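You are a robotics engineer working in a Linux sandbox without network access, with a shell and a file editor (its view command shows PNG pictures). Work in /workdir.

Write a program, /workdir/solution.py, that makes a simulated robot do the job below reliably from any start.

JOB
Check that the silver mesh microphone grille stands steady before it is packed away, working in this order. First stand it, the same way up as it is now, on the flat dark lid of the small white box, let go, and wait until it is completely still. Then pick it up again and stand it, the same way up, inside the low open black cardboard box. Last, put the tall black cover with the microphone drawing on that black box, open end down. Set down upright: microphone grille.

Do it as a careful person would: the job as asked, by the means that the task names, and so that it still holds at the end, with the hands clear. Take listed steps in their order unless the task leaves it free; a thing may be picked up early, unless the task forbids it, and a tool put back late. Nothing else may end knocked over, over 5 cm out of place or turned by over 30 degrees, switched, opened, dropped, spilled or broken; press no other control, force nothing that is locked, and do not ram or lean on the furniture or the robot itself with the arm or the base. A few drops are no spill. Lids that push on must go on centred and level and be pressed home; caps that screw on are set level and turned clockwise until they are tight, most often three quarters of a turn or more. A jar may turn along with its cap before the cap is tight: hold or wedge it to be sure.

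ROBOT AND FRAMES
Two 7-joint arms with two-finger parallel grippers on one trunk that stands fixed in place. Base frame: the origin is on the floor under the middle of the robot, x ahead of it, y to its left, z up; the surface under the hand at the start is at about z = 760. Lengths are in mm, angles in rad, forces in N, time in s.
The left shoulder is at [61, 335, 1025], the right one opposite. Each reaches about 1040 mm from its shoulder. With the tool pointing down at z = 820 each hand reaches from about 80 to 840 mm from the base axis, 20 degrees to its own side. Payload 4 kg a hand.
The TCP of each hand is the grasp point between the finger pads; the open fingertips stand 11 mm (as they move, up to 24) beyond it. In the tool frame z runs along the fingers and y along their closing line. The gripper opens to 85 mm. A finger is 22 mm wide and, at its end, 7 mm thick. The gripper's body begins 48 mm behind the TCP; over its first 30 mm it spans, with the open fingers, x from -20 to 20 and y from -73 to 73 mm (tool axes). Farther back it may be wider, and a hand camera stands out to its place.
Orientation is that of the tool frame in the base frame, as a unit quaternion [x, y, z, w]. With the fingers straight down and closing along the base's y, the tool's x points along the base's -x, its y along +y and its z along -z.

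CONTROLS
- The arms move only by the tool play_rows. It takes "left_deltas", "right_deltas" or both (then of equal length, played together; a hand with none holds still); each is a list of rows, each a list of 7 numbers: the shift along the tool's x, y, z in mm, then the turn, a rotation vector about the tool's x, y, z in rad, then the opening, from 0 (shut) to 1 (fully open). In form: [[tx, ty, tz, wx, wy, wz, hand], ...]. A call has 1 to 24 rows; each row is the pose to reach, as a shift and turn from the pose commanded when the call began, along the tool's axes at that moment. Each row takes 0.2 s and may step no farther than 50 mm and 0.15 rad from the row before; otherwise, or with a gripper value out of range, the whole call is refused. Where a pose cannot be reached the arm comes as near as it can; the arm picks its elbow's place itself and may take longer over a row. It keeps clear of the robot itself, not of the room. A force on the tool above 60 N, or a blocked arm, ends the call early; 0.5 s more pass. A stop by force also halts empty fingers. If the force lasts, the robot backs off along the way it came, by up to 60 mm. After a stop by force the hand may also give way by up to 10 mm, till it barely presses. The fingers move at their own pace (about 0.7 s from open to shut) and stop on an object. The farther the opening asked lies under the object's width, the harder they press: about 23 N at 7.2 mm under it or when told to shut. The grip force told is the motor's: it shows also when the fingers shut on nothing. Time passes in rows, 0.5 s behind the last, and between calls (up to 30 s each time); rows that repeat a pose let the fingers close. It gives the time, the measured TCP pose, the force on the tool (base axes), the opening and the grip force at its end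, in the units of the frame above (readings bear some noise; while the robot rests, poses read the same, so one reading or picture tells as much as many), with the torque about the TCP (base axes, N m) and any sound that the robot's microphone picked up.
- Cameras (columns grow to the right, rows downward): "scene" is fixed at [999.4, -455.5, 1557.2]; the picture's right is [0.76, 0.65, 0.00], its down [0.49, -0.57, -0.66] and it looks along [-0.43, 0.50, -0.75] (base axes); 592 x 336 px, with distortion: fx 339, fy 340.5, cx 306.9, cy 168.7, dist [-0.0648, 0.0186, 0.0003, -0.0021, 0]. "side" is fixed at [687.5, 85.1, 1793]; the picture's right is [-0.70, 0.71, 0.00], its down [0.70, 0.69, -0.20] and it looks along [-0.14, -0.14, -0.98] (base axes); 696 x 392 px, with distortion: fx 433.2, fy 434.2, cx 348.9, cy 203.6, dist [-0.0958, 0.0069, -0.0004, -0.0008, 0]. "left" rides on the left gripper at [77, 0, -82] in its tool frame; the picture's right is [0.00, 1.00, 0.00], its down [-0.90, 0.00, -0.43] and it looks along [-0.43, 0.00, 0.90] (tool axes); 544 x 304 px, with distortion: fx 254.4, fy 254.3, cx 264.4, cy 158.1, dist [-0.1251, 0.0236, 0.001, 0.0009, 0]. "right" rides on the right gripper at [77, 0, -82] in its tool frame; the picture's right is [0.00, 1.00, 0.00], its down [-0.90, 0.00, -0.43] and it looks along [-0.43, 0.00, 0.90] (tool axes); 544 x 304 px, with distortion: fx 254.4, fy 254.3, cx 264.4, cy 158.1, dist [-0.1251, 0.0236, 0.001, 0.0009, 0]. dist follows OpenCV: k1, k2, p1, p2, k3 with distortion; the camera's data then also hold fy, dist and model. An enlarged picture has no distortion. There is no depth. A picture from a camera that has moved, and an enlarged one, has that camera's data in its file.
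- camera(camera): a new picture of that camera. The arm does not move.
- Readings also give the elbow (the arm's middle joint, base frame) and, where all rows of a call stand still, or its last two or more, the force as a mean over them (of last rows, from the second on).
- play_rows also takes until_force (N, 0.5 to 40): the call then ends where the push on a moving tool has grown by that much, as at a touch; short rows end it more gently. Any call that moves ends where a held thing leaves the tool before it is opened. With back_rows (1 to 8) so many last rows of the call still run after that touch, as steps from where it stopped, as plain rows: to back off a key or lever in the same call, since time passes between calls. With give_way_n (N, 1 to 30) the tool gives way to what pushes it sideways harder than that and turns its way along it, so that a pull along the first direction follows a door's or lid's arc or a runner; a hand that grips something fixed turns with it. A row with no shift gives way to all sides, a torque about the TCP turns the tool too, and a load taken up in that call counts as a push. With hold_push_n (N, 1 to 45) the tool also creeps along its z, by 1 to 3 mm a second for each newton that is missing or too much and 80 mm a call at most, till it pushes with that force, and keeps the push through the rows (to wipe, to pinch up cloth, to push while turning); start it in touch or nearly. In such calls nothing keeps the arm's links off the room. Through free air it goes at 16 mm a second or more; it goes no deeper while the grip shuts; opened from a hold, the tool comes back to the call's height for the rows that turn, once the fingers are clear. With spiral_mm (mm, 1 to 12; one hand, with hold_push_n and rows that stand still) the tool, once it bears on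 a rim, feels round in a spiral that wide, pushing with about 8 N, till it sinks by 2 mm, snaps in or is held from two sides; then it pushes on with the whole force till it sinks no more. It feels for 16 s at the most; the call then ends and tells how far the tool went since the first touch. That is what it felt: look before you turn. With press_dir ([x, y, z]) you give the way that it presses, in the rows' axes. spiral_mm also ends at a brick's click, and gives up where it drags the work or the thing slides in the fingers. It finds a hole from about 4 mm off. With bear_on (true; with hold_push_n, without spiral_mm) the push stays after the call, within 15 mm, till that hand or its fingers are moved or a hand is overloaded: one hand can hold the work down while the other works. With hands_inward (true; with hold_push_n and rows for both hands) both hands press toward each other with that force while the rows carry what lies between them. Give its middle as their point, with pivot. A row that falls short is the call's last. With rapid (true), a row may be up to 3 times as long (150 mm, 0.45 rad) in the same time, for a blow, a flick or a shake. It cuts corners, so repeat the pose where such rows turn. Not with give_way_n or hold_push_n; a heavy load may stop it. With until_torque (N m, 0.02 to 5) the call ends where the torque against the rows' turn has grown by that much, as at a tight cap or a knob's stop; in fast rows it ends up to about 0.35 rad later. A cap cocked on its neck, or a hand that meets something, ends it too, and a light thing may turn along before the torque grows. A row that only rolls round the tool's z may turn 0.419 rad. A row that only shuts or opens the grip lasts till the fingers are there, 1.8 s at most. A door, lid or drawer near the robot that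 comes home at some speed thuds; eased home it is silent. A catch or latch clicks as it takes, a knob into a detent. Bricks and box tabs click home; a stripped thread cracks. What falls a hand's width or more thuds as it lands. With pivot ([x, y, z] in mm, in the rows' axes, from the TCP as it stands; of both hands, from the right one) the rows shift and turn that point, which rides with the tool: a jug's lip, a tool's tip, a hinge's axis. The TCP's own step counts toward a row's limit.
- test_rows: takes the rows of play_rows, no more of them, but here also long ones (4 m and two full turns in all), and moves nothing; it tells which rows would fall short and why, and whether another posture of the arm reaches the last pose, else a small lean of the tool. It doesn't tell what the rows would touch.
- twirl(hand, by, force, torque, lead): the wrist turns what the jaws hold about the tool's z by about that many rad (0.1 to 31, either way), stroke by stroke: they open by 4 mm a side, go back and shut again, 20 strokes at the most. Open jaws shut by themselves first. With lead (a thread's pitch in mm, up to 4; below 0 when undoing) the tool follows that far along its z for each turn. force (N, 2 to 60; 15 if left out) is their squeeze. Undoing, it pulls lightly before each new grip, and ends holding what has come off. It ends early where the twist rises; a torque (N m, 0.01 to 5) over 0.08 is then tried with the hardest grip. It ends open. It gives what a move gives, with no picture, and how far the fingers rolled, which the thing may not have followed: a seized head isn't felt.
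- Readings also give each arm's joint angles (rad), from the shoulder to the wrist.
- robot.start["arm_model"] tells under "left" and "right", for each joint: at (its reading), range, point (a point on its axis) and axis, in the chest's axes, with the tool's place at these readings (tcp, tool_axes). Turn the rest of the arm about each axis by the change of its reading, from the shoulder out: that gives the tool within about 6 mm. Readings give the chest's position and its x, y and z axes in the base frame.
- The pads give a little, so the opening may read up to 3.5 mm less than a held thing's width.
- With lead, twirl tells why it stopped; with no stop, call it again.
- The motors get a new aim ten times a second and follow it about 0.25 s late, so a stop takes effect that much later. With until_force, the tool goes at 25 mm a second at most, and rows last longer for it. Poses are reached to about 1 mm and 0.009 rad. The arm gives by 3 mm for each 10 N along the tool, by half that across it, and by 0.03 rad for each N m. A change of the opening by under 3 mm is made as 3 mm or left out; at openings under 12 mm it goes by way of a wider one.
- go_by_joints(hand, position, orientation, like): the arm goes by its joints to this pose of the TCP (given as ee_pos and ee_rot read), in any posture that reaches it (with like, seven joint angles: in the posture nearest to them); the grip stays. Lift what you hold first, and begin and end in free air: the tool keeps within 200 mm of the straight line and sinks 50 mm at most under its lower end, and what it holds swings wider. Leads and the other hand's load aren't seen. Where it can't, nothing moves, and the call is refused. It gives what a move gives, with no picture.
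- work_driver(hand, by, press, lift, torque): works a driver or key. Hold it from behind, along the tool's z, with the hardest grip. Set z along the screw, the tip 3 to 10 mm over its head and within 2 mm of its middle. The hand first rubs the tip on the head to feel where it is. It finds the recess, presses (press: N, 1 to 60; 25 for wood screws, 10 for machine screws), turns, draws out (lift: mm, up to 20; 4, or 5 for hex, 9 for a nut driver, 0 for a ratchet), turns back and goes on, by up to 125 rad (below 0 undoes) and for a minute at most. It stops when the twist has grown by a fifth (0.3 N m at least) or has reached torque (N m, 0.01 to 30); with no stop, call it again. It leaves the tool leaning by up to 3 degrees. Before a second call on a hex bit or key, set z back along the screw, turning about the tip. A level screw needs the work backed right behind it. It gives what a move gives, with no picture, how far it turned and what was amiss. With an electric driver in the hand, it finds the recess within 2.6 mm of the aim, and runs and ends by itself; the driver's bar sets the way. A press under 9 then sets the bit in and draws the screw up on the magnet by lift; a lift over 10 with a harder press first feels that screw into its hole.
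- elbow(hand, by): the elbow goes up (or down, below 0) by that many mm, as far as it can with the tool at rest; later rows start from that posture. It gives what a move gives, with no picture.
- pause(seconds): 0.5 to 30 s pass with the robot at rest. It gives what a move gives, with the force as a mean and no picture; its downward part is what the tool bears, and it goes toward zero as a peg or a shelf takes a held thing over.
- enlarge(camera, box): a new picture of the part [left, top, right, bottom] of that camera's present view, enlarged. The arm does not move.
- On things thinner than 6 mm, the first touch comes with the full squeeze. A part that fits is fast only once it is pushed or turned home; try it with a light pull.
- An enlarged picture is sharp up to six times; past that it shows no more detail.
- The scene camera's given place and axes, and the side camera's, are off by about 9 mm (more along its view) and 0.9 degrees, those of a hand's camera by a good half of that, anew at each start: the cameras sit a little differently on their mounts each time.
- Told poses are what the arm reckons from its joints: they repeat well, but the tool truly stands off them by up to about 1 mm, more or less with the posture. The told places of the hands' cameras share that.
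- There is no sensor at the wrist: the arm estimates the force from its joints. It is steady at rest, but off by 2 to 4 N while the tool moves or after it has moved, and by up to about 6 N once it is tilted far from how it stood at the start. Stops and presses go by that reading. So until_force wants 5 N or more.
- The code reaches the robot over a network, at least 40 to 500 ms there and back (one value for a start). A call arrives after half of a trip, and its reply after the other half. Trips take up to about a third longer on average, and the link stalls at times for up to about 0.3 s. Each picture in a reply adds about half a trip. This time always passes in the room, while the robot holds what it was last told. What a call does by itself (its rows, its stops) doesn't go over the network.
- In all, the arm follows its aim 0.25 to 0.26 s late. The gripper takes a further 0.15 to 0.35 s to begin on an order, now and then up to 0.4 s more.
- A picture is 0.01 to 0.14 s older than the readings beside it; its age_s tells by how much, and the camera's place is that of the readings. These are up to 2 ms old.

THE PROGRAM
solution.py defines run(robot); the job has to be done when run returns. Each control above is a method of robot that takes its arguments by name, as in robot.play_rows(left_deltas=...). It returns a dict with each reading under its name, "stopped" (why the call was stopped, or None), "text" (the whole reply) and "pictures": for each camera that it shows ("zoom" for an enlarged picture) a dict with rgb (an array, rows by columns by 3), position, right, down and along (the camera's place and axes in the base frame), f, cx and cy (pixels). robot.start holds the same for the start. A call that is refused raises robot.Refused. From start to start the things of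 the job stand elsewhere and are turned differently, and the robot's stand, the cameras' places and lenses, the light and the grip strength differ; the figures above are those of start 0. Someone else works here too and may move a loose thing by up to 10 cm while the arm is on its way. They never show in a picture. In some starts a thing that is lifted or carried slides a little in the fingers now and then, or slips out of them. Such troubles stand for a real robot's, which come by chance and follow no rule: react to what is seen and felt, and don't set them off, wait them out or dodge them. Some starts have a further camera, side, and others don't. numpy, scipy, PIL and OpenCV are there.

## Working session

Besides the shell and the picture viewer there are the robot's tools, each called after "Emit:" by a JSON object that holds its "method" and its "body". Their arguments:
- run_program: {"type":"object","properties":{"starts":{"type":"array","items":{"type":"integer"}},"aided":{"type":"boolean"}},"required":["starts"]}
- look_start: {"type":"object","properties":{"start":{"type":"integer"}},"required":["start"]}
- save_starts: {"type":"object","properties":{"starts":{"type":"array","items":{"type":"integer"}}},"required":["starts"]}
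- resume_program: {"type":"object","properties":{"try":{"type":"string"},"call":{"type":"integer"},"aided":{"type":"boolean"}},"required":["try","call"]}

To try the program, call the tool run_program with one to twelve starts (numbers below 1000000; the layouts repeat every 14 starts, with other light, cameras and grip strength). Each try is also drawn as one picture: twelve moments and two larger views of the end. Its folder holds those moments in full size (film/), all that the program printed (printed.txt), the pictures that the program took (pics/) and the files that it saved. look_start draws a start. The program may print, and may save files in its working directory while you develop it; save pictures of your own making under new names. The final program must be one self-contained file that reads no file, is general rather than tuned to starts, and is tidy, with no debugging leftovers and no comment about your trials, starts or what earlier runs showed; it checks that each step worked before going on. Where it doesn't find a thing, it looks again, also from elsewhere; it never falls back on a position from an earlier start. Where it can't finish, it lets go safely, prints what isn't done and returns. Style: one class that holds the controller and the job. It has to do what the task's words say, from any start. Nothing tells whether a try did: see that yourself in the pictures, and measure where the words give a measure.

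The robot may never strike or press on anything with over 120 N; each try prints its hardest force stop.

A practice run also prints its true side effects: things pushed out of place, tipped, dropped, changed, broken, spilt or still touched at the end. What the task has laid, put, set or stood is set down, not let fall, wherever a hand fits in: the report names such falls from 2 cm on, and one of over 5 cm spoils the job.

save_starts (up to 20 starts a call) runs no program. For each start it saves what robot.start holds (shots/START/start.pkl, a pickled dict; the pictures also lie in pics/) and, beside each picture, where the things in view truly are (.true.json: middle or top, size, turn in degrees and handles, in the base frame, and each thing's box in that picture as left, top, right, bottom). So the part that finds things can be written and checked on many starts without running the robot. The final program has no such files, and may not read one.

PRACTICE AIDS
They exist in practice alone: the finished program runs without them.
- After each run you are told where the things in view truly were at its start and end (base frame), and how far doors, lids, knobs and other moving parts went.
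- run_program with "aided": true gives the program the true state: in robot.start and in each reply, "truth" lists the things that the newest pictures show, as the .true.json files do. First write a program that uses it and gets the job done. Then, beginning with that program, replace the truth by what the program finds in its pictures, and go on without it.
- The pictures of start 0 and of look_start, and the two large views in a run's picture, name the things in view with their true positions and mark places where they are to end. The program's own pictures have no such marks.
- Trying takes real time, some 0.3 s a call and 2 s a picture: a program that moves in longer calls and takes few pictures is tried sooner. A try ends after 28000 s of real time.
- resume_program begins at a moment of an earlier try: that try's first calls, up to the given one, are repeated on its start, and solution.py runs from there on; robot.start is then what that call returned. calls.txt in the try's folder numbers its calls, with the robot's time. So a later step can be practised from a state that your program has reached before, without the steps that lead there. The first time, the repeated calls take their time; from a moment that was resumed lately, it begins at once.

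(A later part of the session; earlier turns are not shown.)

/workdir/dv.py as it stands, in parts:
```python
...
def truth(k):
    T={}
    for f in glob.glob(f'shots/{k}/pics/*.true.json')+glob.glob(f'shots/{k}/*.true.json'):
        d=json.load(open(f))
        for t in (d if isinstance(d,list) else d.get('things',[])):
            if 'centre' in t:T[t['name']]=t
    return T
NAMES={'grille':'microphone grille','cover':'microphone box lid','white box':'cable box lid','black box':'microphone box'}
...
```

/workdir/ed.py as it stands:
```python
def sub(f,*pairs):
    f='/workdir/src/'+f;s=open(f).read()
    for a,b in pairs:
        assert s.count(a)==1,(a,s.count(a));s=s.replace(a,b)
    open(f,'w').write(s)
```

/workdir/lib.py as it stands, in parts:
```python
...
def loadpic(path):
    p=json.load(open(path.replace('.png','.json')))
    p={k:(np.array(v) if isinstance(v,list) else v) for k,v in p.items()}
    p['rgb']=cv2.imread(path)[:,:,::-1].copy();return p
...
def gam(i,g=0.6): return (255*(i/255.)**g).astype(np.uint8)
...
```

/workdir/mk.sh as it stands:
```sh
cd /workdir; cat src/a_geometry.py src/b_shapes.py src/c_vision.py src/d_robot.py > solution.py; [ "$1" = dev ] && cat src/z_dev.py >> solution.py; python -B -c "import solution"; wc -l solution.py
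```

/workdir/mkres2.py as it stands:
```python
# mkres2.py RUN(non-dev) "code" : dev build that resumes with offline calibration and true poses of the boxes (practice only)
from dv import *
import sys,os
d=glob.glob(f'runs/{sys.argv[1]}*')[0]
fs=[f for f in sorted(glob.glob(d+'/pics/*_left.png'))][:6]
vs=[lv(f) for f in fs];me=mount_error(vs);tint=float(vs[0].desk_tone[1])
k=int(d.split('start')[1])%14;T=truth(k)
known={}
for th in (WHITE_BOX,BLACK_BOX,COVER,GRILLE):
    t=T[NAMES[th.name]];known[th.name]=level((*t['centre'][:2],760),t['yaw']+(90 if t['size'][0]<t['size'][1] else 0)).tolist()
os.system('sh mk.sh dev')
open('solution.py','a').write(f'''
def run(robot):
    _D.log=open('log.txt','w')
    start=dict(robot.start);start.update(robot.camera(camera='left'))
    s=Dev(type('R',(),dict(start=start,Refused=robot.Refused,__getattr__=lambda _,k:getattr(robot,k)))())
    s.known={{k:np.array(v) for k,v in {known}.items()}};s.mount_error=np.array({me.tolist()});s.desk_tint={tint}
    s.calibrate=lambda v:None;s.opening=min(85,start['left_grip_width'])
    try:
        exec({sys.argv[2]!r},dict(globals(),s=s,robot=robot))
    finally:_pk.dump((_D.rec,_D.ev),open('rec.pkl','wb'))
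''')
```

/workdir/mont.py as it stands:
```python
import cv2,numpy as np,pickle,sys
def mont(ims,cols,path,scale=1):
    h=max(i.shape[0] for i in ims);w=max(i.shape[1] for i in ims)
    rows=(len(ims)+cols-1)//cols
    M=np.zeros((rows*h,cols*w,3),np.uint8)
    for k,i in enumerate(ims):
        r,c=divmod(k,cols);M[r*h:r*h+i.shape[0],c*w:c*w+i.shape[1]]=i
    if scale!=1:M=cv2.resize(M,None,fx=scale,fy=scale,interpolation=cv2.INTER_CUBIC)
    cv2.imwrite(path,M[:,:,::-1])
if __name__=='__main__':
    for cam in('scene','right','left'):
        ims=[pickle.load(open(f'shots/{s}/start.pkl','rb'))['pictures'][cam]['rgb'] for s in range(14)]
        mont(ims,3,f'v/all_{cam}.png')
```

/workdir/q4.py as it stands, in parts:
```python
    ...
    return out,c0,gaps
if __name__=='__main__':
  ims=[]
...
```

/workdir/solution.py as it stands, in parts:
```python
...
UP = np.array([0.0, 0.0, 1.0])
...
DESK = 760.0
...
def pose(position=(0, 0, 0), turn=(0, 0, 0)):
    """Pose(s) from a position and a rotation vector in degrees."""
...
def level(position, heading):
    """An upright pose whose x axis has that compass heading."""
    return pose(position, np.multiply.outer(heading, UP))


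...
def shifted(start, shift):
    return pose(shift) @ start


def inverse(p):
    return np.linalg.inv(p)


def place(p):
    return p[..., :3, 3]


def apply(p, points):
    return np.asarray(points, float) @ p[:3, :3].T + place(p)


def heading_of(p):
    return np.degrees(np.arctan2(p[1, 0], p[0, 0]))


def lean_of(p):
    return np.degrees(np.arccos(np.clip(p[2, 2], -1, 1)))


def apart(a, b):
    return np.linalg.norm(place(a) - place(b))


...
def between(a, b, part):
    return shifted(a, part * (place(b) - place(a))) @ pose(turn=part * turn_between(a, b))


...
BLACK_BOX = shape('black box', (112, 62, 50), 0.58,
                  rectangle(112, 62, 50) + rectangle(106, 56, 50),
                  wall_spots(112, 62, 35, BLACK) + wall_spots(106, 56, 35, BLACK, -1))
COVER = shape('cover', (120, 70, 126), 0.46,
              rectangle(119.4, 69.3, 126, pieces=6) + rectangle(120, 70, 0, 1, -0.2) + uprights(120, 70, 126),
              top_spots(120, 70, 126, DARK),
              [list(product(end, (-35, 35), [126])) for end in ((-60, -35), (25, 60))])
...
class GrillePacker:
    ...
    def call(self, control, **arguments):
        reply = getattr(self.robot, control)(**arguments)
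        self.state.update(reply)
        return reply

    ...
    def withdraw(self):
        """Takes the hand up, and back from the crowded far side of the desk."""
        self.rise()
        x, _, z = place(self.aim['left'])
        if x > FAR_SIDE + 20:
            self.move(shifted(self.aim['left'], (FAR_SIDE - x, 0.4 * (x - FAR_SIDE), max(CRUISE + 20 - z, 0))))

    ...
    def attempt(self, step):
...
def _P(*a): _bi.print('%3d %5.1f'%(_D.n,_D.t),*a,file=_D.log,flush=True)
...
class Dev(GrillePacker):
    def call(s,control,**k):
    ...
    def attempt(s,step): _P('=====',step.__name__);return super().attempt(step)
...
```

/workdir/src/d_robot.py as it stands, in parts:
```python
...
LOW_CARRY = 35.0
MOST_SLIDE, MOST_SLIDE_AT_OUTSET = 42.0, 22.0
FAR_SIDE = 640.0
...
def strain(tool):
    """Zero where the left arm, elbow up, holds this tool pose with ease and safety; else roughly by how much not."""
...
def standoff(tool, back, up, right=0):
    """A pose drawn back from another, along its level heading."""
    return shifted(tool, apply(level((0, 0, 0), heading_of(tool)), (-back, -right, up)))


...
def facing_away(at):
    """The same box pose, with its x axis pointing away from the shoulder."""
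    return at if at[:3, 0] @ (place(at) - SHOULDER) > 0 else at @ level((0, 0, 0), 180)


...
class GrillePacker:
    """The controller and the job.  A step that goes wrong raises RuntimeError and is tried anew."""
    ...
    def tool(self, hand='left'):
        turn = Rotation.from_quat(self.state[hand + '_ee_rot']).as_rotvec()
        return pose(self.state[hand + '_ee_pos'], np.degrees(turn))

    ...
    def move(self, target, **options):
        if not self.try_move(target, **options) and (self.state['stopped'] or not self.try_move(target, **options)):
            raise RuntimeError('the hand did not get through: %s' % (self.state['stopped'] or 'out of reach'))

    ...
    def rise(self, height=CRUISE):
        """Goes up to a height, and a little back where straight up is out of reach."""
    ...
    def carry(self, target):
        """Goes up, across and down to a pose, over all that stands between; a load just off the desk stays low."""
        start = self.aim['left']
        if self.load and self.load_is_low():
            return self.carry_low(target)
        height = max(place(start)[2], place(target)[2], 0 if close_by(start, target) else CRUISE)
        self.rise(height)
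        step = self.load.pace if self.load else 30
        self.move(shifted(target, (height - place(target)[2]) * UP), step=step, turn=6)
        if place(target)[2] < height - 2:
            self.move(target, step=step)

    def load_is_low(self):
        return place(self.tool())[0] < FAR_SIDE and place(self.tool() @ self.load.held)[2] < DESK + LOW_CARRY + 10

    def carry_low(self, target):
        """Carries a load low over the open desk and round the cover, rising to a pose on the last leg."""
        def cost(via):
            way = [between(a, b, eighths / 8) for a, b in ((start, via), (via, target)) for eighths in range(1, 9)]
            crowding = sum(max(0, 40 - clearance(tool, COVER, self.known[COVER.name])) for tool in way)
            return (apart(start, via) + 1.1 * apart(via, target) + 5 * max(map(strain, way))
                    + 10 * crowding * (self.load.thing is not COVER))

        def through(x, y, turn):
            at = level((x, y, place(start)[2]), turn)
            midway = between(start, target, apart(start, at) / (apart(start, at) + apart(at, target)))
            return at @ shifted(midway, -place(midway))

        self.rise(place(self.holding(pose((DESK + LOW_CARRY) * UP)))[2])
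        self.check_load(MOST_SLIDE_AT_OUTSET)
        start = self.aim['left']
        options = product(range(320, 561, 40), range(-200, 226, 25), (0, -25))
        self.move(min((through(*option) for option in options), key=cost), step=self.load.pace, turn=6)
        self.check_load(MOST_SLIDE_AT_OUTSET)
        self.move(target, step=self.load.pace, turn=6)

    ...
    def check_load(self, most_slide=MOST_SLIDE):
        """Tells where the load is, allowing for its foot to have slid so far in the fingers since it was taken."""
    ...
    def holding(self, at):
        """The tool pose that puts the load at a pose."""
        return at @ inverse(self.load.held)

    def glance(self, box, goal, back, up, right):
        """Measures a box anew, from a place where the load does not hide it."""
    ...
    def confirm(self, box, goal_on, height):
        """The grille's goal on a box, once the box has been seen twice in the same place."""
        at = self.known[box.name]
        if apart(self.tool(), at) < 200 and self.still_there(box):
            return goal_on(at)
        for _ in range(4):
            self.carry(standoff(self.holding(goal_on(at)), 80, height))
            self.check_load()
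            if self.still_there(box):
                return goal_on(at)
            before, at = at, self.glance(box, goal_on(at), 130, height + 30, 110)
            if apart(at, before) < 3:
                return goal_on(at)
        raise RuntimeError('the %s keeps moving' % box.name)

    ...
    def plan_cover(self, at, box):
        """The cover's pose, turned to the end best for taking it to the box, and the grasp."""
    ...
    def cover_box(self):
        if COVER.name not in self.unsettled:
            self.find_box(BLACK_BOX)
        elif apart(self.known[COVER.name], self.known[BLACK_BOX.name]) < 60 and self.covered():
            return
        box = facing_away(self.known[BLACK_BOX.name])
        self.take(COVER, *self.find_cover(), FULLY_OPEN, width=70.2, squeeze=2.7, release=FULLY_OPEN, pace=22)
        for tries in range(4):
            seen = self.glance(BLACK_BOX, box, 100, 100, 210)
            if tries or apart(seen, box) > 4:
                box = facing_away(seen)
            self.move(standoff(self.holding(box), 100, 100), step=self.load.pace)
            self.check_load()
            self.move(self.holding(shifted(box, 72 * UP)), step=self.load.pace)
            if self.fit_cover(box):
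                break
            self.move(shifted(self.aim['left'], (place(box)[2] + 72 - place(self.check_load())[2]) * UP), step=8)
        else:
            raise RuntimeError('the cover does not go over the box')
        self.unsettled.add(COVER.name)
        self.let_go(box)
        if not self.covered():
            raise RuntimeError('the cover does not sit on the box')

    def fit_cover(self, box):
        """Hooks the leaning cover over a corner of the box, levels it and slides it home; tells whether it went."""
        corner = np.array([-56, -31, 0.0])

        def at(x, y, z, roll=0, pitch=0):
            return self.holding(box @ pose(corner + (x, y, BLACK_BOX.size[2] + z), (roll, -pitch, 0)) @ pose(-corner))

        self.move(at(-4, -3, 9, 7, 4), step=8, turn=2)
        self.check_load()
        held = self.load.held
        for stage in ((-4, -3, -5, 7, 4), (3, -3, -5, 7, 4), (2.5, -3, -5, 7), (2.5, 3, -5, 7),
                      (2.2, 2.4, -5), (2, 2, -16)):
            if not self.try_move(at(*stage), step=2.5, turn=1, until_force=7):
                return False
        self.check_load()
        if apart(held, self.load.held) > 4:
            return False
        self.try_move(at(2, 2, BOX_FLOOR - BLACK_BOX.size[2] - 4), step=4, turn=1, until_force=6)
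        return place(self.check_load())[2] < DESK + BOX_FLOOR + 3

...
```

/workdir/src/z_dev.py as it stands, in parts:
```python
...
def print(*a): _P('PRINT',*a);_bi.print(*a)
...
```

View /workdir/start0/pics/000_side.png

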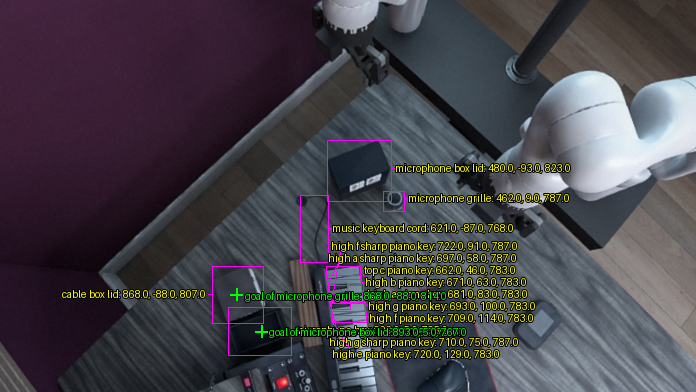

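```bash
cd /workdir && ls runs/046_start4083 runs/046_start4083/film; cat dv.py; cat src/a_geometry.py; python - <<'E'
from dv import *
for k in range(14):
    T=truth(k)
    print(k,*[(n[:5],np.round(T[NAMES[n]]['centre'][:2]).tolist(),round(T[NAMES[n]]['yaw'])) for n in ('black box','white box','cover','grille')])
T=truth(9)
for n,t in T.items(): print(n,t.get('centre',t.get('top')),t.get('size'),t.get('yaw'))
E
```

```text
runs/046_start4083:
calls.txt
film
film.png
log.txt
pics
printed.txt
rec.pkl
solution.py

runs/046_start4083/film:
00_0s.png
01_35s.png
02_68s.png
03_90s.png
04_117s.png
05_148s.png
06_184s.png
07_238s.png
08_303s.png
09_364s.png
10_452s.png
11_557s.png
import glob,json,time,pickle
exec(''.join(open(f'/workdir/src/{n}.py').read() for n in('a_geometry','b_shapes','c_vision')))
import lib,cal
from mont import mont
np.set_printoptions(precision=2,suppress=True,linewidth=170)
MOUNT=pose((77,0,-82));a=np.radians(25.5);MOUNT[:3,:3]=np.array([[0,1,0],[-np.cos(a),0,-np.sin(a)],[-np.sin(a),0,np.cos(a)]]).T
def lv(path,opening=85):
    p=lib.loadpic(path);c=pose(p['position']);c[:3,:3]=np.column_stack([p['right'],p['down'],p['along']])
    v=make_view(p,pose());blank_fingers(v,c@inverse(MOUNT),opening);return v
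def truth(k):
    T={}
    for f in glob.glob(f'shots/{k}/pics/*.true.json')+glob.glob(f'shots/{k}/*.true.json'):
        d=json.load(open(f))
        for t in (d if isinstance(d,list) else d.get('things',[])):
            if 'centre' in t:T[t['name']]=t
    return T
NAMES={'grille':'microphone grille','cover':'microphone box lid','white box':'cable box lid','black box':'microphone box'}
def draw(view,items=(),scale=1):
    i=lib.gam(np.clip(np.nan_to_num(np.exp(view.colours)-12,nan=255),0,255).astype(np.uint8))
    i=cv2.resize(i,None,fx=scale,fy=scale,interpolation=cv2.INTER_CUBIC)
    for th,p in items:
        c=clarity(th,p[None],view,.5)[:,0];px=(project(view,apply(p,th.edges))+.5)*scale-.5
        for s,v in zip(px,c):
            if np.isfinite(v):
                for u in s:cv2.circle(i,(int(u[0]*16),int(u[1]*16)),12,(0,255,0) if v>.45 else (255,255,0) if v>.3 else (255,0,0),-1,cv2.LINE_AA,4)
    return i
class Run:
    def __init__(s,name):
        s.d=glob.glob(f'/workdir/runs/{name}*')[0];s.rec,s.ev=pickle.load(open(s.d+'/rec.pkl','rb'))
        s.f=[f for f in sorted(glob.glob(s.d+'/pics/*.png')) if not f.split('/')[-1].startswith('000')]
    def view(s,n,hide=False,fingers=True):
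        r=s.rec[n-1];v=make_view(lib.loadpic(s.f[n-1]),r['me'],r.get('tint'));v.r=r
        if fingers and (hide or not r['load']):blank_fingers(v,r['tool'],r['w'])
        if hide and r['load']:blank(v,apply(r['tool']@r['load'][1],TH[r['load'][0]].corners*1.03))
        return v
    def shot(s,n,hide=False,extra=()):
        i=draw(s.view(n,hide),[(TH[e['thing']],e['at']) for e in s.ev if e['pic']==n]+list(extra));i=cv2.resize(i,(544,304),interpolation=cv2.INTER_AREA)
        cv2.putText(i,str(n),(5,20),0,.6,(255,128,0),2);return i
TH={t.name:t for t in(GRILLE,WHITE_BOX,BLACK_BOX,COVER)}

def tpose(r,th):
    t=r['T'][NAMES[th.name]];return level(np.r_[t['centre'][:2],t['foot_top_z'][0]],t['yaw']+(0 if th is WHITE_BOX else 90)),t['tilt']
"""Stand a microphone grille on a white box, then in its black box, and cover that box.

The left hand does the work and its camera does all the seeing: things are found by fitting
the edges of their known shapes to the pictures.  Lengths are in mm, angles in degrees.
"""
from contextlib import suppress
from itertools import combinations, product
from types import SimpleNamespace

import cv2
import numpy as np
from scipy.optimize import least_squares
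from scipy.spatial.transform import Rotation

UP = np.array([0.0, 0.0, 1.0])
COMPASS = np.array([(1, 0, 0), (0, 1, 0), (-1, 0, 0), (0, -1, 0)])
DESK = 760.0


# ---------------------------------------------------------------- poses (4 x 4, base frame)

def pose(position=(0, 0, 0), turn=(0, 0, 0)):
    """Pose(s) from a position and a rotation vector in degrees."""
    position, turn = np.broadcast_arrays(np.asarray(position, float), np.asarray(turn, float))
    result = np.tile(np.eye(4), position.shape[:-1] + (1, 1))
    result[..., :3, :3] = Rotation.from_rotvec(np.radians(turn)).as_matrix()
    result[..., :3, 3] = position
    return result


def level(position, heading):
    """An upright pose whose x axis has that compass heading."""
    return pose(position, np.multiply.outer(heading, UP))


def aimed(position, heading, tilt):
    """A tool pose, camera on top, with the fingers tilted from straight down toward a heading."""
    return level(position, heading) @ pose(turn=(0, -tilt, 0)) @ pose(turn=(180, 0, 0))


def turned(start, heading):
    """The same pose, turned about its own z axis to about that heading."""
    return start @ level((0, 0, 0), heading - heading_of(start))


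def shifted(start, shift):
    return pose(shift) @ start


def inverse(p):
    return np.linalg.inv(p)


def place(p):
    return p[..., :3, 3]


def apply(p, points):
    return np.asarray(points, float) @ p[:3, :3].T + place(p)


def heading_of(p):
    return np.degrees(np.arctan2(p[1, 0], p[0, 0]))


def lean_of(p):
    return np.degrees(np.arccos(np.clip(p[2, 2], -1, 1)))


def apart(a, b):
    return np.linalg.norm(place(a) - place(b))


def turn_between(a, b):
    return np.degrees(Rotation.from_matrix(a[:3, :3].T @ b[:3, :3]).as_rotvec())


def between(a, b, part):
    return shifted(a, part * (place(b) - place(a))) @ pose(turn=part * turn_between(a, b))
0 ('black', [893.0, 5.0], -115) ('white', [868.0, -88.0], -112) ('cover', [480.0, -93.0], -113) ('grill', [462.0, 9.0], -81)
1 ('black', [893.0, -45.0], -115) ('white', [868.0, -138.0], -112) ('cover', [488.0, -244.0], -22) ('grill', [332.0, 6.0], 163)
2 ('black', [893.0, 5.0], -115) ('white', [868.0, -88.0], -112) ('cover', [496.0, -96.0], 71) ('grill', [247.0, 193.0], 7)
3 ('black', [893.0, 5.0], -115) ('white', [868.0, -88.0], -112) ('cover', [483.0, -177.0], 164) ('grill', [526.0, 42.0], -144)
4 ('black', [943.0, -45.0], -115) ('white', [918.0, -138.0], -112) ('cover', [543.0, -155.0], 66) ('grill', [356.0, 57.0], -65)
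5 ('black', [893.0, 5.0], -115) ('white', [868.0, -88.0], -112) ('cover', [474.0, -152.0], 165) ('grill', [298.0, 124.0], 59)
6 ('black', [893.0, -45.0], -115) ('white', [868.0, -138.0], -112) ('cover', [471.0, -168.0], 78) ('grill', [333.0, -107.0], -171)
7 ('black', [893.0, 5.0], -115) ('white', [868.0, -87.0], -112) ('cover', [478.0, -66.0], -152) ('grill', [483.0, 86.0], -92)
8 ('black', [943.0, 55.0], -115) ('white', [918.0, -38.0], -112) ('cover', [550.0, 43.0], 99) ('grill', [427.0, 273.0], 162)
9 ('black', [893.0, 5.0], -115) ('white', [868.0, -88.0], -112) ('cover', [473.0, -135.0], 152) ('grill', [411.0, 166.0], 38)
10 ('black', [893.0, -45.0], -115) ('white', [868.0, -138.0], -112) ('cover', [485.0, -84.0], -8) ('grill', [384.0, 81.0], 144)
11 ('black', [893.0, 5.0], -115) ('white', [868.0, -88.0], -112) ('cover', [515.0, -15.0], -19) ('grill', [416.0, 24.0], 146)
12 ('black', [893.0, 55.0], -115) ('white', [868.0, -38.0], -112) ('cover', [482.0, -70.0], 139) ('grill', [351.0, 171.0], -150)
13 ('black', [893.0, -45.0], -115) ('white', [868.0, -138.0], -112) ('cover', [478.0, -126.0], -1) ('grill', [285.0, -6.0], -7)
microphone grille [411.0, 166.0, 787.0] [48.0, 46.0, 55.0] 38.0
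cable box lid [868.0, -88.0, 807.0] [102.0, 87.0, 8.0] -112.0
microphone box lid [473.0, -135.0, 823.0] [71.0, 122.0, 126.0] 152.0
microphone box [893.0, 5.0, 785.0] [70.0, 120.0, 50.0] -115.0
music keyboard cord [621.0, -87.0, 768.0] None None
top c piano key [662.0, 46.0, 783.0] None None
high b piano key [671.0, 63.0, 783.0] None None
high a sharp piano key [697.0, 58.0, 787.0] None None
high a piano key [681.0, 83.0, 783.0] None None
high g sharp piano key [710.0, 75.0, 787.0] None None
high g piano key [693.0, 100.0, 783.0] None None
high f sharp piano key [722.0, 91.0, 787.0] None None
wooden palm rest [773.0, 31.0, 770.0] [200.0, 42.0, 21.0] -124.0
high f piano key [709.0, 114.0, 783.0] None None
sticky note [834.0, 301.0, 1002.0] [76.0, 70.0, 0.0] -112.0
```

```bash
cd /workdir && ls shots/9 shots/9/pics shots/0/pics; cat > top.py <<'E'
from dv import *
import sys
def top(path,x0=350,x1=1050,y0=-350,y1=250,z=760,sc=1.3):
    p=lib.loadpic(path)
    xs=np.arange(x1,x0,-1/sc);ys=np.arange(y1,y0,-1/sc)
    P=np.stack(np.broadcast_arrays(xs[:,None],ys[None,:],z),-1).reshape(-1,3)
    R=np.array([p['right'],p['down'],p['along']]);c=(P-p['position'])@R.T
    K=np.array([[p['f'],0,p['cx']],[0,p.get('fy',p['f']),p['cy']],[0,0,1]])
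    px=cv2.projectPoints(c,np.zeros(3),np.zeros(3),K,np.array(p.get('dist',[0]*5),float))[0].reshape(len(xs),len(ys),2).astype(np.float32)
    i=lib.gam(cv2.remap(p['rgb'],px[...,0],px[...,1],cv2.INTER_CUBIC)).copy()
    for x in range(400,1001,100):
        for y in range(-300,201,100):
            u,v=int((y1-y)*sc),int((x1-x)*sc);cv2.drawMarker(i,(u,v),(255,255,0),0,6);cv2.putText(i,f'{x},{y}',(u+3,v-3),0,.3,(255,255,0))
    return i
if __name__=='__main__':
    cv2.imwrite('v/top.png',top(sys.argv[1])[...,::-1])
E
python top.py $(ls shots/0/pics/*side.png | head -1)
```

```text
shots/0/pics:
000_left.json
000_left.png
000_left.true.json
000_right.json
000_right.png
000_right.true.json
000_scene.json
000_scene.png
000_scene.true.json
000_side.json
000_side.png
000_side.true.json

shots/9:
pics
start.pkl

shots/9/pics:
000_left.json
000_left.png
000_left.true.json
000_right.json
000_right.png
000_right.true.json
000_scene.json
000_scene.png
000_scene.true.json
000_side.json
000_side.png
000_side.true.json
```

View /workdir/v/top.png

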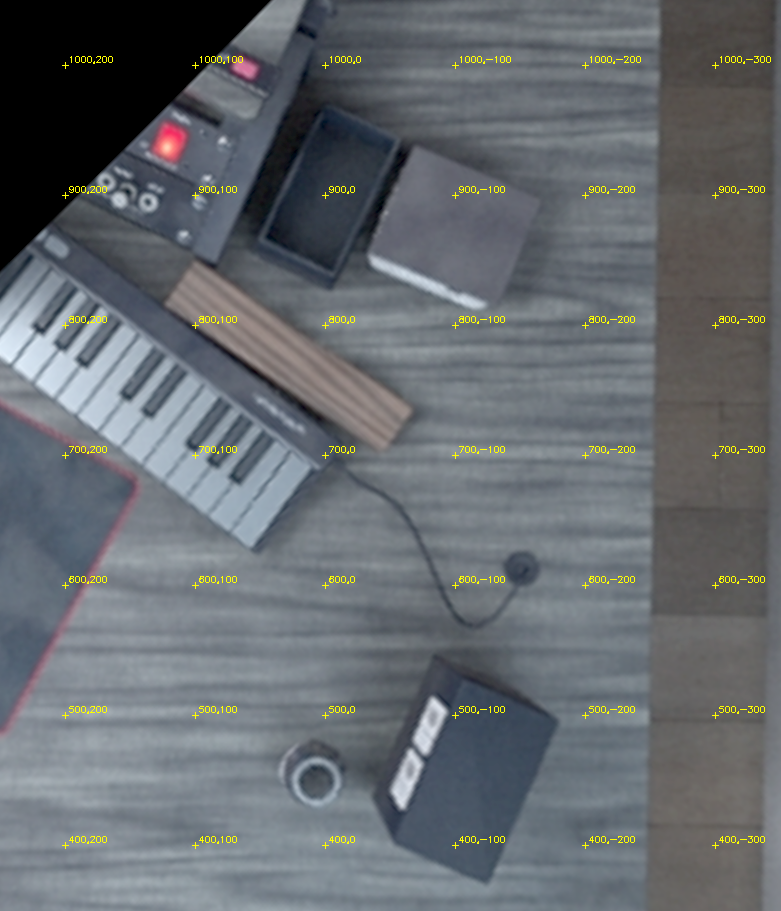

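```bash
cd /workdir && cp -r src src_046 && python - <<'E'
from ed import sub
sub('d_robot.py',
('''        """Goes up, across and down to a pose, over all that stands between; a load just off the desk stays low."""
        start = self.aim['left']
        if self.load and self.load_is_low():
            return self.carry_low(target)
''','''        """Goes up, across and down to a pose, over all that stands between."""
        start = self.aim['left']
'''),
('''    def load_is_low(self):
        return place(self.tool())[0] < FAR_SIDE and place(self.tool() @ self.load.held)[2] < DESK + LOW_CARRY + 10

    def carry_low(self, target):
        """Carries a load low over the open desk and round the cover, rising to a pose on the last leg."""
''','''    def load_is_low(self):
        """Tells whether the load hangs just off the desk, away from the boxes."""
        at = self.tool() @ self.load.held
        return place(at)[2] < DESK + LOW_CARRY + 10 and apart(at, self.known[BLACK_BOX.name]) > 200

    def lift_low(self):
        """Raises the load to where it clears the desk, but would come to no harm if it slipped."""
        self.rise(place(self.holding(pose((DESK + LOW_CARRY) * UP)))[2])
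        self.check_load(MOST_SLIDE_AT_OUTSET)

    def carry_low(self, target):
        """Carries the grille low over the open desk and round the cover, rising to a pose on the last leg."""
'''),
('''            return (apart(start, via) + 1.1 * apart(via, target) + 5 * max(map(strain, way))
                    + 10 * crowding * (self.load.thing is not COVER))
''','''            return apart(start, via) + 1.1 * apart(via, target) + 5 * max(map(strain, way)) + 10 * crowding
'''),
('''        self.rise(place(self.holding(pose((DESK + LOW_CARRY) * UP)))[2])
        self.check_load(MOST_SLIDE_AT_OUTSET)
        start = self.aim['left']
''','''        self.lift_low()
        start = self.aim['left']
'''),
('''            self.carry(standoff(self.holding(goal_on(at)), 80, height))
''','''            on_open_desk = self.load_is_low() and place(self.tool())[0] < FAR_SIDE
            (self.carry_low if on_open_desk else self.carry)(standoff(self.holding(goal_on(at)), 80, height))
'''),
('''        for tries in range(4):
            seen = self.glance(BLACK_BOX, box, 100, 100, 210)
''','''        if self.load_is_low():
            self.bring_cover(standoff(box, 100, 0, 210))
        for tries in range(4):
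            seen = self.glance(BLACK_BOX, box, 100, 100, 210)
'''),
('''            self.move(standoff(self.holding(box), 100, 100), step=self.load.pace)
''','''            self.move(standoff(self.holding(box), 55, 95, 70), step=self.load.pace)
'''),
('''    def fit_cover(self, box):
''','''    def bring_cover(self, spot):
        """Carries the cover low to a spot on the desk, which becomes the place to put it back on."""
        load = self.load
        self.lift_low()
        self.move(self.holding(shifted(spot, LOW_CARRY * UP)), step=load.pace, turn=6)
        load.origin, load.grasp = spot, spot @ inverse(load.origin) @ load.grasp
        self.check_load(MOST_SLIDE_AT_OUTSET)

    def fit_cover(self, box):
'''))
E
sh mk.sh dev; awk 'length>120' src/[a-d]_*.py
cat > q10.py <<'E'
import solution as S,numpy as np
from dv import truth,NAMES
from solution import *
for k in range(14):
    T=truth(k);P={}
    for th in (BLACK_BOX,COVER):
        t=T[NAMES[th.name]];P[th.name]=level((*t['centre'][:2],760),t['yaw']+90)
    box=facing_away(P['black box']);at,g=GrillePacker.plan_cover(None,P['cover'],box)
    a=shifted(at,35*UP)@g;b=standoff(box,100,35,210)@g;c=standoff(box,55,95,70)@g
    way=[between(a,b,i/10) for i in range(11)]
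    S._bi.print(k,round(heading_of(a)),round(180-lean_of(a)),[int(strain(w)) for w in way],int(strain(c)),'ymin',min(int(apply(w@inverse(g),COVER.corners)[:,1].min()-place(box)[1]) for w in way))
E
python q10.py; grep -h MOVED runs/0[123]*/log.txt | awk '{print $4,$5,$6}' | sed 's/\[.*//' | sort | uniq -c
```

```text
1239 solution.py
0 -23 55 [0, 0, 0, 0, 0, 0, 0, 0, 0, 0, 0] 0 ymin -205
1 -112 55 [0, 0, 0, 0, 0, 0, 0, 0, 0, 0, 0] 0 ymin -267
2 -19 55 [0, 0, 0, 0, 0, 0, 0, 0, 0, 0, 0] 0 ymin -205
3 -106 55 [0, 0, 0, 0, 0, 0, 0, 0, 0, 0, 0] 0 ymin -249
4 -24 55 [0, 0, 0, 0, 0, 0, 0, 0, 0, 0, 0] 0 ymin -205
5 -105 55 [0, 0, 0, 0, 0, 0, 0, 0, 0, 0, 0] 0 ymin -231
6 -12 45 [0, 0, 0, 0, 0, 0, 0, 0, 0, 0, 0] 0 ymin -205
7 -62 55 [0, 0, 0, 0, 0, 0, 0, 0, 0, 0, 0] 0 ymin -205
8 9 55 [0, 0, 0, 0, 0, 0, 0, 0, 0, 0, 0] 0 ymin -205
9 -118 55 [0, 0, 0, 0, 0, 0, 0, 0, 0, 0, 0] 0 ymin -226
10 -98 55 [0, 0, 0, 0, 0, 0, 0, 0, 0, 0, 0] 0 ymin -205
11 -109 55 [0, 0, 0, 0, 0, 0, 0, 0, 0, 0, 0] 0 ymin -205
12 -131 55 [0, 0, 0, 0, 0, 0, 0, 0, 0, 0, 0] 0 ymin -224
13 -91 55 [0, 0, 0, 0, 0, 0, 0, 0, 0, 0, 0] 0 ymin -205
      1 microphone box lid
      6 microphone grille 
```

```bash
cd /workdir && python mkres2.py 042_start4083 "s.attempt(s.cover_box);s.withdraw()"
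```

```text
1239 solution.py
```

Emit:
{"method": "resume_program", "body": {"try": "042_start4083", "call": 102, "aided": true}}

```text
start 4083: the program ran to its end; ended at 268 s after 106 calls; force stops 0; side effects: none; picture: runs/047_start4083/film.png
truly, at the start (base frame, mm): microphone grille middle [411.0, 166.0, 787.0], turned 38.0 degrees; cable box lid middle [868.0, -88.0, 807.0], turned -112.0 degrees; microphone box top [893.0, 5.0, 764.0], turned -115.0 degrees; microphone box lid middle [473.0, -135.0, 823.0], turned 152.0 degrees; microphone box middle [893.0, 5.0, 785.0], turned -115.0 degrees; music keyboard cord middle [621.0, -87.0, 768.0]; earphone case lid middle [430.0, 450.0, 779.0], turned to -0.0 degrees (shut 0.0, open 120.0); top c piano key middle [662.0, 46.0, 783.0], turned to -0.0 degrees (shut 0.0, open 4.0); high b piano key middle [671.0, 63.0, 783.0], turned to -0.0 degrees (shut 0.0, open 4.0); high a piano key middle [681.0, 83.0, 783.0], turned to -0.0 degrees (shut 0.0, open 4.0); high g piano key middle [693.0, 100.0, 783.0], turned to -0.0 degrees (shut 0.0, open 4.0); earphone case middle [430.0, 450.0, 766.0], turned -90.0 degrees; high f piano key middle [709.0, 114.0, 783.0], turned to -0.0 degrees (shut 0.0, open 4.0); high a sharp piano key middle [697.0, 58.0, 787.0], turned to -0.0 degrees (shut 0.0, open 4.0); mouse pad middle [653.0, 334.0, 761.0], turned -118.0 degrees; high e piano key middle [720.0, 129.0, 783.0], turned to -0.0 degrees (shut 0.0, open 4.0)
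truly, at the end (base frame, mm): microphone grille middle [885.0, 18.0, 791.0], turned 86.0 degrees; cable box lid middle [868.0, -88.0, 807.0], turned -112.0 degrees; microphone box top [898.0, 11.0, 764.0], turned -116.0 degrees; microphone box lid middle [898.0, 10.0, 827.0], turned -116.0 degrees; microphone box middle [898.0, 11.0, 785.0], turned -116.0 degrees; high a piano key middle [681.0, 83.0, 783.0], turned to -0.0 degrees (shut 0.0, open 4.0); high g piano key middle [693.0, 100.0, 783.0], turned to -0.0 degrees (shut 0.0, open 4.0); high b piano key middle [671.0, 63.0, 783.0], turned to -0.0 degrees (shut 0.0, open 4.0); high f piano key middle [709.0, 114.0, 783.0], turned to -0.0 degrees (shut 0.0, open 4.0); high g sharp piano key middle [710.0, 75.0, 787.0], turned to -0.0 degrees (shut 0.0, open 4.0); high a sharp piano key middle [697.0, 58.0, 787.0], turned to -0.0 degrees (shut 0.0, open 4.0); top c piano key middle [662.0, 46.0, 783.0], turned to -0.0 degrees (shut 0.0, open 4.0); high f sharp piano key middle [722.0, 91.0, 787.0], turned to -0.0 degrees (shut 0.0, open 4.0); high e piano key middle [720.0, 129.0, 783.0], turned to -0.0 degrees (shut 0.0, open 4.0); high d piano key middle [730.0, 149.0, 783.0], turned to -0.0 degrees (shut 0.0, open 4.0); high d sharp piano key middle [746.0, 124.0, 787.0], turned to -0.0 degrees (shut 0.0, open 4.0)
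truly, parts that move: earphone case lid turns from 0 (shut) to 120 (open) degrees: -0 at the start, -0 to -0 on the way, -0 at the end; top c piano key turns from 0 (shut) to 4 (open) degrees: -0 at the start, -0 to -0 on the way, -0 at the end; high b piano key turns from 0 (shut) to 4 (open) degrees: -0 at the start, -0 to -0 on the way, -0 at the end; high a piano key turns from 0 (shut) to 4 (open) degrees: -0 at the start, -0 to -0 on the way, -0 at the end; high g piano key turns from 0 (shut) to 4 (open) degrees: -0 at the start, -0 to -0 on the way, -0 at the end; high f piano key turns from 0 (shut) to 4 (open) degrees: -0 at the start, -0 to -0 on the way, -0 at the end; high a sharp piano key turns from 0 (shut) to 4 (open) degrees: -0 at the start, -0 to -0 on the way, -0 at the end; high e piano key turns from 0 (shut) to 4 (open) degrees: -0 at the start, -0 to -0 on the way, -0 at the end
```

```bash
cd /workdir && sed -n '14,75p' runs/047_start4083/log.txt | cut -c1-190 | sed 's/ q \[.*el / el /'
```

```text
 15 183.8 play [494.8 -93.6 862.2] az -118 t 55 F [-0.4, -2.4, -2.7] w 69.9 7.2 el 1116  
 19 186.2 play [495.  -93.4 873.3] az -118 t 55 F [-0.8, -3.5, -3.8] w 69.9 7.0 el 1124  
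 22 186.2    load cover pic 12 [ 473.  -133.7  771. ] err [-0.   1.2  0.   0.3  0.1  0. ] shift [0. 0. 0.] [0. 0. 0.]
 23 188.5 play [494.3 -93.6 897.8] az -118 t 55 F [1.4, -2.3, -4.1] w 69.9 7.4 el 1140  
 26 188.5    load cover pic 15 [ 472.2 -133.8  795.5] err [ 0.2  1.  -0.5  0.3  0.2  0. ] shift [ 0. -0.  0.] [0. 0. 0.]
 27 193.9 play [ 671.2 -120.8  897.9] az -26 t 55 F [-1.3, 0.3, -0.3] w 69.9 7.5 el 1312  
 30 193.9    load cover pic 18 [ 712.3 -141.4  795.6] err [-0.5 -0.2  0.6 -0.2  0.2  0. ] shift [ 0. -0.  0.] [0. 0. 0.]
 31 196.3 play [ 670.9 -121.1  961.6] az -26 t 55 F [-0.7, 0.3, -1.3] w 69.9 7.1 el 1343  
 32 197.2 play [ 668.4 -119.4  961.9] az -27 t 55 F [1.2, -0.8, -0.5] w 69.9 6.5 el 1345  
 35 197.2    load cover pic 21 [ 710.  -139.6  859.8] err [-1.2  0.2 -0.2  0.5  0.3  0. ] shift [-0.  0.  0.] [0. 0. 0.]
 37 197.2    see black box pic 23 [891.2   4.4 760. ] err [-1.8 -0.6  0.  -0.1  0.   0. ] m 1.00 0.72 0.08
 38 201.3 play [770.3 -13.7 956.8] az -27 t 55 F [-1.1, -0.4, -0.7] w 69.9 7.2 el 1329  
 44 201.3    load cover pic 29 [813.1 -33.4 854.8] err [-0.2 -0.5 -1.2  0.2  0.3  0. ] shift [1.  1.4 0.2] [ 0.  -0.3  0.1]
 45 205.7 play [850.1  25.7 933.9] az -26 t 55 F [-0.3, -1.1, 1.5] w 69.9 7.2 el 1283  
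 46 207.3 play [833.   16.1 924.9] az -37 t 59 F [0.2, -0.9, -1.4] w 69.9 7.1 el 1282  
 52 207.3    load cover pic 35 [886.5   3.2 826.8] err [-0.6  0.1 -0.8 -0.7  8.   8. ] shift [-0.  -1.6 -0.2] [-0.   0.3 -0.2]
 53 211.8 play [832.4  16.3 910.4] az -37 t 59 F [0.2, -2.5, 1.3] w 69.9 7.1 el 1272  
 54 213.0 play [839.9  13.3 910.9] az -37 t 59 F [-1.0, -1.6, -0.3] w 69.9 7.1 el 1269  
 55 215.4 play [845.9  12.4 910.1] az -36 t 55 F [0.1, -2.2, 2.2] w 69.9 7.2 el 1273  
 56 217.4 play [848.2  15.5 910. ] az -36 t 55 F [-0.3, 0.1, 1.6] w 69.9 7.1 el 1272  
 57 219.6 play [852.8  26.5 911.4] az -26 t 55 F [0.1, -1.6, 4.2] w 69.9 7.4 el 1267  
 58 221.2 paus [852.8  26.5 911.4] az -26 t 55 F [0.0, -1.7, 4.3] w 69.9 8.0 el 1267  
 61 221.2    load cover pic 38 [895.6   5.  809.6] err [ 0.2 -0.8 -0.4  0.4  0.4  0. ] shift [-0.  0. -0.] [0. 0. 0.]
 62 223.8 play [853.4  27.1 930. ] az -26 t 55 F [-0.3, -1.4, -1.4] w 69.9 7.3 el 1279  
 63 225.4 paus [853.3  27.  929.8] az -26 t 55 F [0.2, -0.8, -2.3] w 69.9 7.1 el 1279  
 64 226.2 play [852.5  26.6 934. ] az -26 t 55 F [1.7, -1.1, -1.4] w 69.9 7.2 el 1281  
 65 227.1 play [852.   26.9 968. ] az -26 t 55 F [0.9, -1.2, 0.1] w 69.9 7.3 el 1298  
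 66 229.9 play [ 668.4 -119.3  970.1] az -26 t 55 F [0.0, -1.6, 2.1] w 69.9 7.1 el 1346  
 67 230.9 play [ 668.3 -118.4  962.5] az -26 t 55 F [0.6, -0.2, 0.5] w 69.9 6.7 el 1344  
 70 230.9    load cover pic 41 [ 711.2 -139.3  860.6] err [-0.2 -0.3 -0.4  0.6  0.4  0. ] shift [0. 0. 0.] [0. 0. 0.]
 72 230.9    see black box pic 43 [895.1   9.1 760. ] err [-1.9 -0.9  0.   0.1  0.   0. ] m 1.00 0.72 0.07
 73 235.1 play [772.4  -7.3 957.2] az -26 t 55 F [-0.8, -0.7, 0.3] w 69.9 7.1 el 1329  
 79 235.1    load cover pic 49 [810.5 -26.9 851.8] err [ 0.1 -0.1 -0.3  0.1  2.6  3. ] shift [-4.3 -0.3 -3.3] [-0.   2.6 -0.3]
 80 239.3 play [852.6  30.6 935.3] az -26 t 57 F [-0.7, -2.0, -1.0] w 69.9 6.9 el 1278  
 81 241.8 play [835.9  21.9 925.1] az -39 t 62 F [0.1, -0.2, 1.4] w 69.9 7.2 el 1273  
 84 241.8    load cover pic 52 [890.1   8.5 825.9] err [-0.2 -0.6 -0.7 -0.2  8.1  8. ] shift [ 0. -0.  0.] [0. 0. 0.]
 85 245.1 play [835.9  21.6 911.2] az -39 t 62 F [0.1, -1.5, 2.6] w 69.9 7.5 el 1264  
 86 246.3 play [841.3  18.2 911.6] az -39 t 62 F [-0.4, 0.5, -1.0] w 69.9 6.8 el 1262  
 87 247.8 play [848.6  15.4 911.4] az -37 t 58 F [-1.1, -0.9, -1.0] w 69.9 7.3 el 1268  
 88 249.1 play [850.9  20.6 911.1] az -37 t 58 F [-0.4, -2.5, 0.3] w 69.9 7.3 el 1268  
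 89 251.1 play [855.3  32.5 908.1] az -26 t 57 F [1.3, -2.8, -1.2] w 69.9 7.2 el 1259  
 90 252.8 play [855.2  31.4 896.9] az -26 t 57 F [0.5, -1.8, 0.0] w 69.9 7.1 el 1251  
 93 252.8    load cover pic 55 [897.4   9.7 793.5] err [-0.5 -1.2 -0.5  0.1  0.2  0. ] shift [0. 0. 0.] [0. 0. 0.]
 94 256.6 play [855.5  31.4 866.3] az -26 t 58 F [-0.4, -0.5, 4.3] w 69.9 7.4 el 1227  
 95 258.2 paus [855.6  31.4 866.3] az -26 t 58 F [-0.1, -0.6, 4.3] w 69.9 7.0 el 1227  
 98 258.2    load cover pic 58 [898.    9.6 763. ] err [ 0.  -0.3 -1.   0.1  0.1  0. ] shift [ 0.  0. -0.] [0. 0. 0.]
 99 260.7 play [855.6  31.5 863.9] az -26 t 58 F [1.0, -0.3, 1.7] w 85.1 0.1 el 1225  
100 262.2 play [855.2  31.3 889.3] az -26 t 58 F [-0.3, -1.6, 0.8] w 85.1 0.1 el 1245  
101 263.4 play [854.6  30.8 959.9] az -26 t 58 F [-0.9, -1.0, 2.9] w 85.1 0.0 el 1290  
102 264.6 play [809.9  51.  959.8] az -26 t 55 F [2.3, -0.6, 0.8] w 85.1 0.1 el 1319  
103 264.6    see cover pic 59 [896.   10.1 764.6] err [-1.3  0.4  0.5 -0.2  0.7  0. ] m 1.00 0.63 0.00
104 266.0 play [810.   51.5 969.6] az -26 t 55 F [0.1, 0.3, 1.6] w 85.1 0.0 el 1325  
105 267.9 play [639.3 118.8 990.2] az -26 t 55 F [-0.3, -0.9, 1.2] w 85.1 0.0 el 1393  
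```

```bash
cd /workdir && cat > src/y_low.py <<'E'
_rows=Dev.rows
_S=SimpleNamespace(armed=True,row=ROW)
def _r(s,poses,hand='left'):
    r=_rows(s,poses,hand)
    if _S.armed and len(poses)>_S.row+2 and any(f.name=='bring_cover' for f in _tb.extract_stack()) and not any(f.name=='lift_low' for f in _tb.extract_stack()):
        _S.armed=False;_P('INDUCED')
        for row in r['left_deltas'][_S.row-2:_S.row+1]:row[6]=73/85
        r['left_deltas']=r['left_deltas'][:_S.row+3]
        s.call('play_rows',**r);s.aim['left']=s.tool()
        raise RuntimeError('induced')
    return r
Dev.rows=_r
E
cat > mklow.sh <<'E'
python mkres2.py $1 "s.attempt(s.cover_box);s.withdraw()"; sed "s/ROW/$2/" src/y_low.py >> solution.py
E
sh mklow.sh 042_start4083 9
```

```text
1239 solution.py
```

Emit:
{"method": "resume_program", "body": {"try": "042_start4083", "call": 102, "aided": true}}

```text
start 4083: the program ran to its end; ended at 294 s after 124 calls; force stops 0; side effects: none; picture: runs/048_start4083/film.png
truly, at the start (base frame, mm): microphone grille middle [411.0, 166.0, 787.0], turned 38.0 degrees; cable box lid middle [868.0, -88.0, 807.0], turned -112.0 degrees; microphone box top [893.0, 5.0, 764.0], turned -115.0 degrees; microphone box lid middle [473.0, -135.0, 823.0], turned 152.0 degrees; microphone box middle [893.0, 5.0, 785.0], turned -115.0 degrees; music keyboard cord middle [621.0, -87.0, 768.0]; earphone case lid middle [430.0, 450.0, 779.0], turned to -0.0 degrees (shut 0.0, open 120.0); top c piano key middle [662.0, 46.0, 783.0], turned to -0.0 degrees (shut 0.0, open 4.0); high b piano key middle [671.0, 63.0, 783.0], turned to -0.0 degrees (shut 0.0, open 4.0); high a piano key middle [681.0, 83.0, 783.0], turned to -0.0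 degrees (shut 0.0, open 4.0); high g piano key middle [693.0, 100.0, 783.0], turned to -0.0 degrees (shut 0.0, open 4.0); earphone case middle [430.0, 450.0, 766.0], turned -90.0 degrees; high f piano key middle [709.0, 114.0, 783.0], turned to -0.0 degrees (shut 0.0, open 4.0); high a sharp piano key middle [697.0, 58.0, 787.0], turned to -0.0 degrees (shut 0.0, open 4.0); mouse pad middle [653.0, 334.0, 761.0], turned -118.0 degrees; high e piano key middle [720.0, 129.0, 783.0], turned to -0.0 degrees (shut 0.0, open 4.0)
truly, at the end (base frame, mm): microphone grille middle [880.0, 14.0, 791.0], turned 87.0 degrees; cable box lid middle [868.0, -88.0, 807.0], turned -112.0 degrees; microphone box top [894.0, 7.0, 764.0], turned -115.0 degrees; microphone box lid middle [895.0, 8.0, 827.0], turned -115.0 degrees; microphone box middle [894.0, 7.0, 785.0], turned -115.0 degrees; high a piano key middle [681.0, 83.0, 783.0], turned to -0.0 degrees (shut 0.0, open 4.0); high g piano key middle [693.0, 100.0, 783.0], turned to -0.0 degrees (shut 0.0, open 4.0); high b piano key middle [671.0, 63.0, 783.0], turned to -0.0 degrees (shut 0.0, open 4.0); high a sharp piano key middle [697.0, 58.0, 787.0], turned to -0.0 degrees (shut 0.0, open 4.0); high g sharp piano key middle [710.0, 75.0, 787.0], turned to -0.0 degrees (shut 0.0, open 4.0); top c piano key middle [662.0, 46.0, 783.0], turned to -0.0 degrees (shut 0.0, open 4.0); high f piano key middle [709.0, 114.0, 783.0], turned to -0.0 degrees (shut 0.0, open 4.0); high f sharp piano key middle [722.0, 91.0, 787.0], turned to -0.0 degrees (shut 0.0, open 4.0); high e piano key middle [720.0, 129.0, 783.0], turned to -0.0 degrees (shut 0.0, open 4.0); high d piano key middle [730.0, 149.0, 783.0], turned to -0.0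 degrees (shut 0.0, open 4.0); high d sharp piano key middle [746.0, 124.0, 787.0], turned to -0.0 degrees (shut 0.0, open 4.0)
truly, parts that move: earphone case lid turns from 0 (shut) to 120 (open) degrees: -0 at the start, -0 to -0 on the way, -0 at the end; top c piano key turns from 0 (shut) to 4 (open) degrees: -0 at the start, -0 to -0 on the way, -0 at the end; high b piano key turns from 0 (shut) to 4 (open) degrees: -0 at the start, -0 to -0 on the way, -0 at the end; high a piano key turns from 0 (shut) to 4 (open) degrees: -0 at the start, -0 to -0 on the way, -0 at the end; high g piano key turns from 0 (shut) to 4 (open) degrees: -0 at the start, -0 to -0 on the way, -0 at the end; high f piano key turns from 0 (shut) to 4 (open) degrees: -0 at the start, -0 to -0 on the way, -0 at the end; high a sharp piano key turns from 0 (shut) to 4 (open) degrees: -0 at the start, -0 to -0 on the way, -0 at the end; high e piano key turns from 0 (shut) to 4 (open) degrees: -0 at the start, -0 to -0 on the way, -0 at the end
Setback: induced
```

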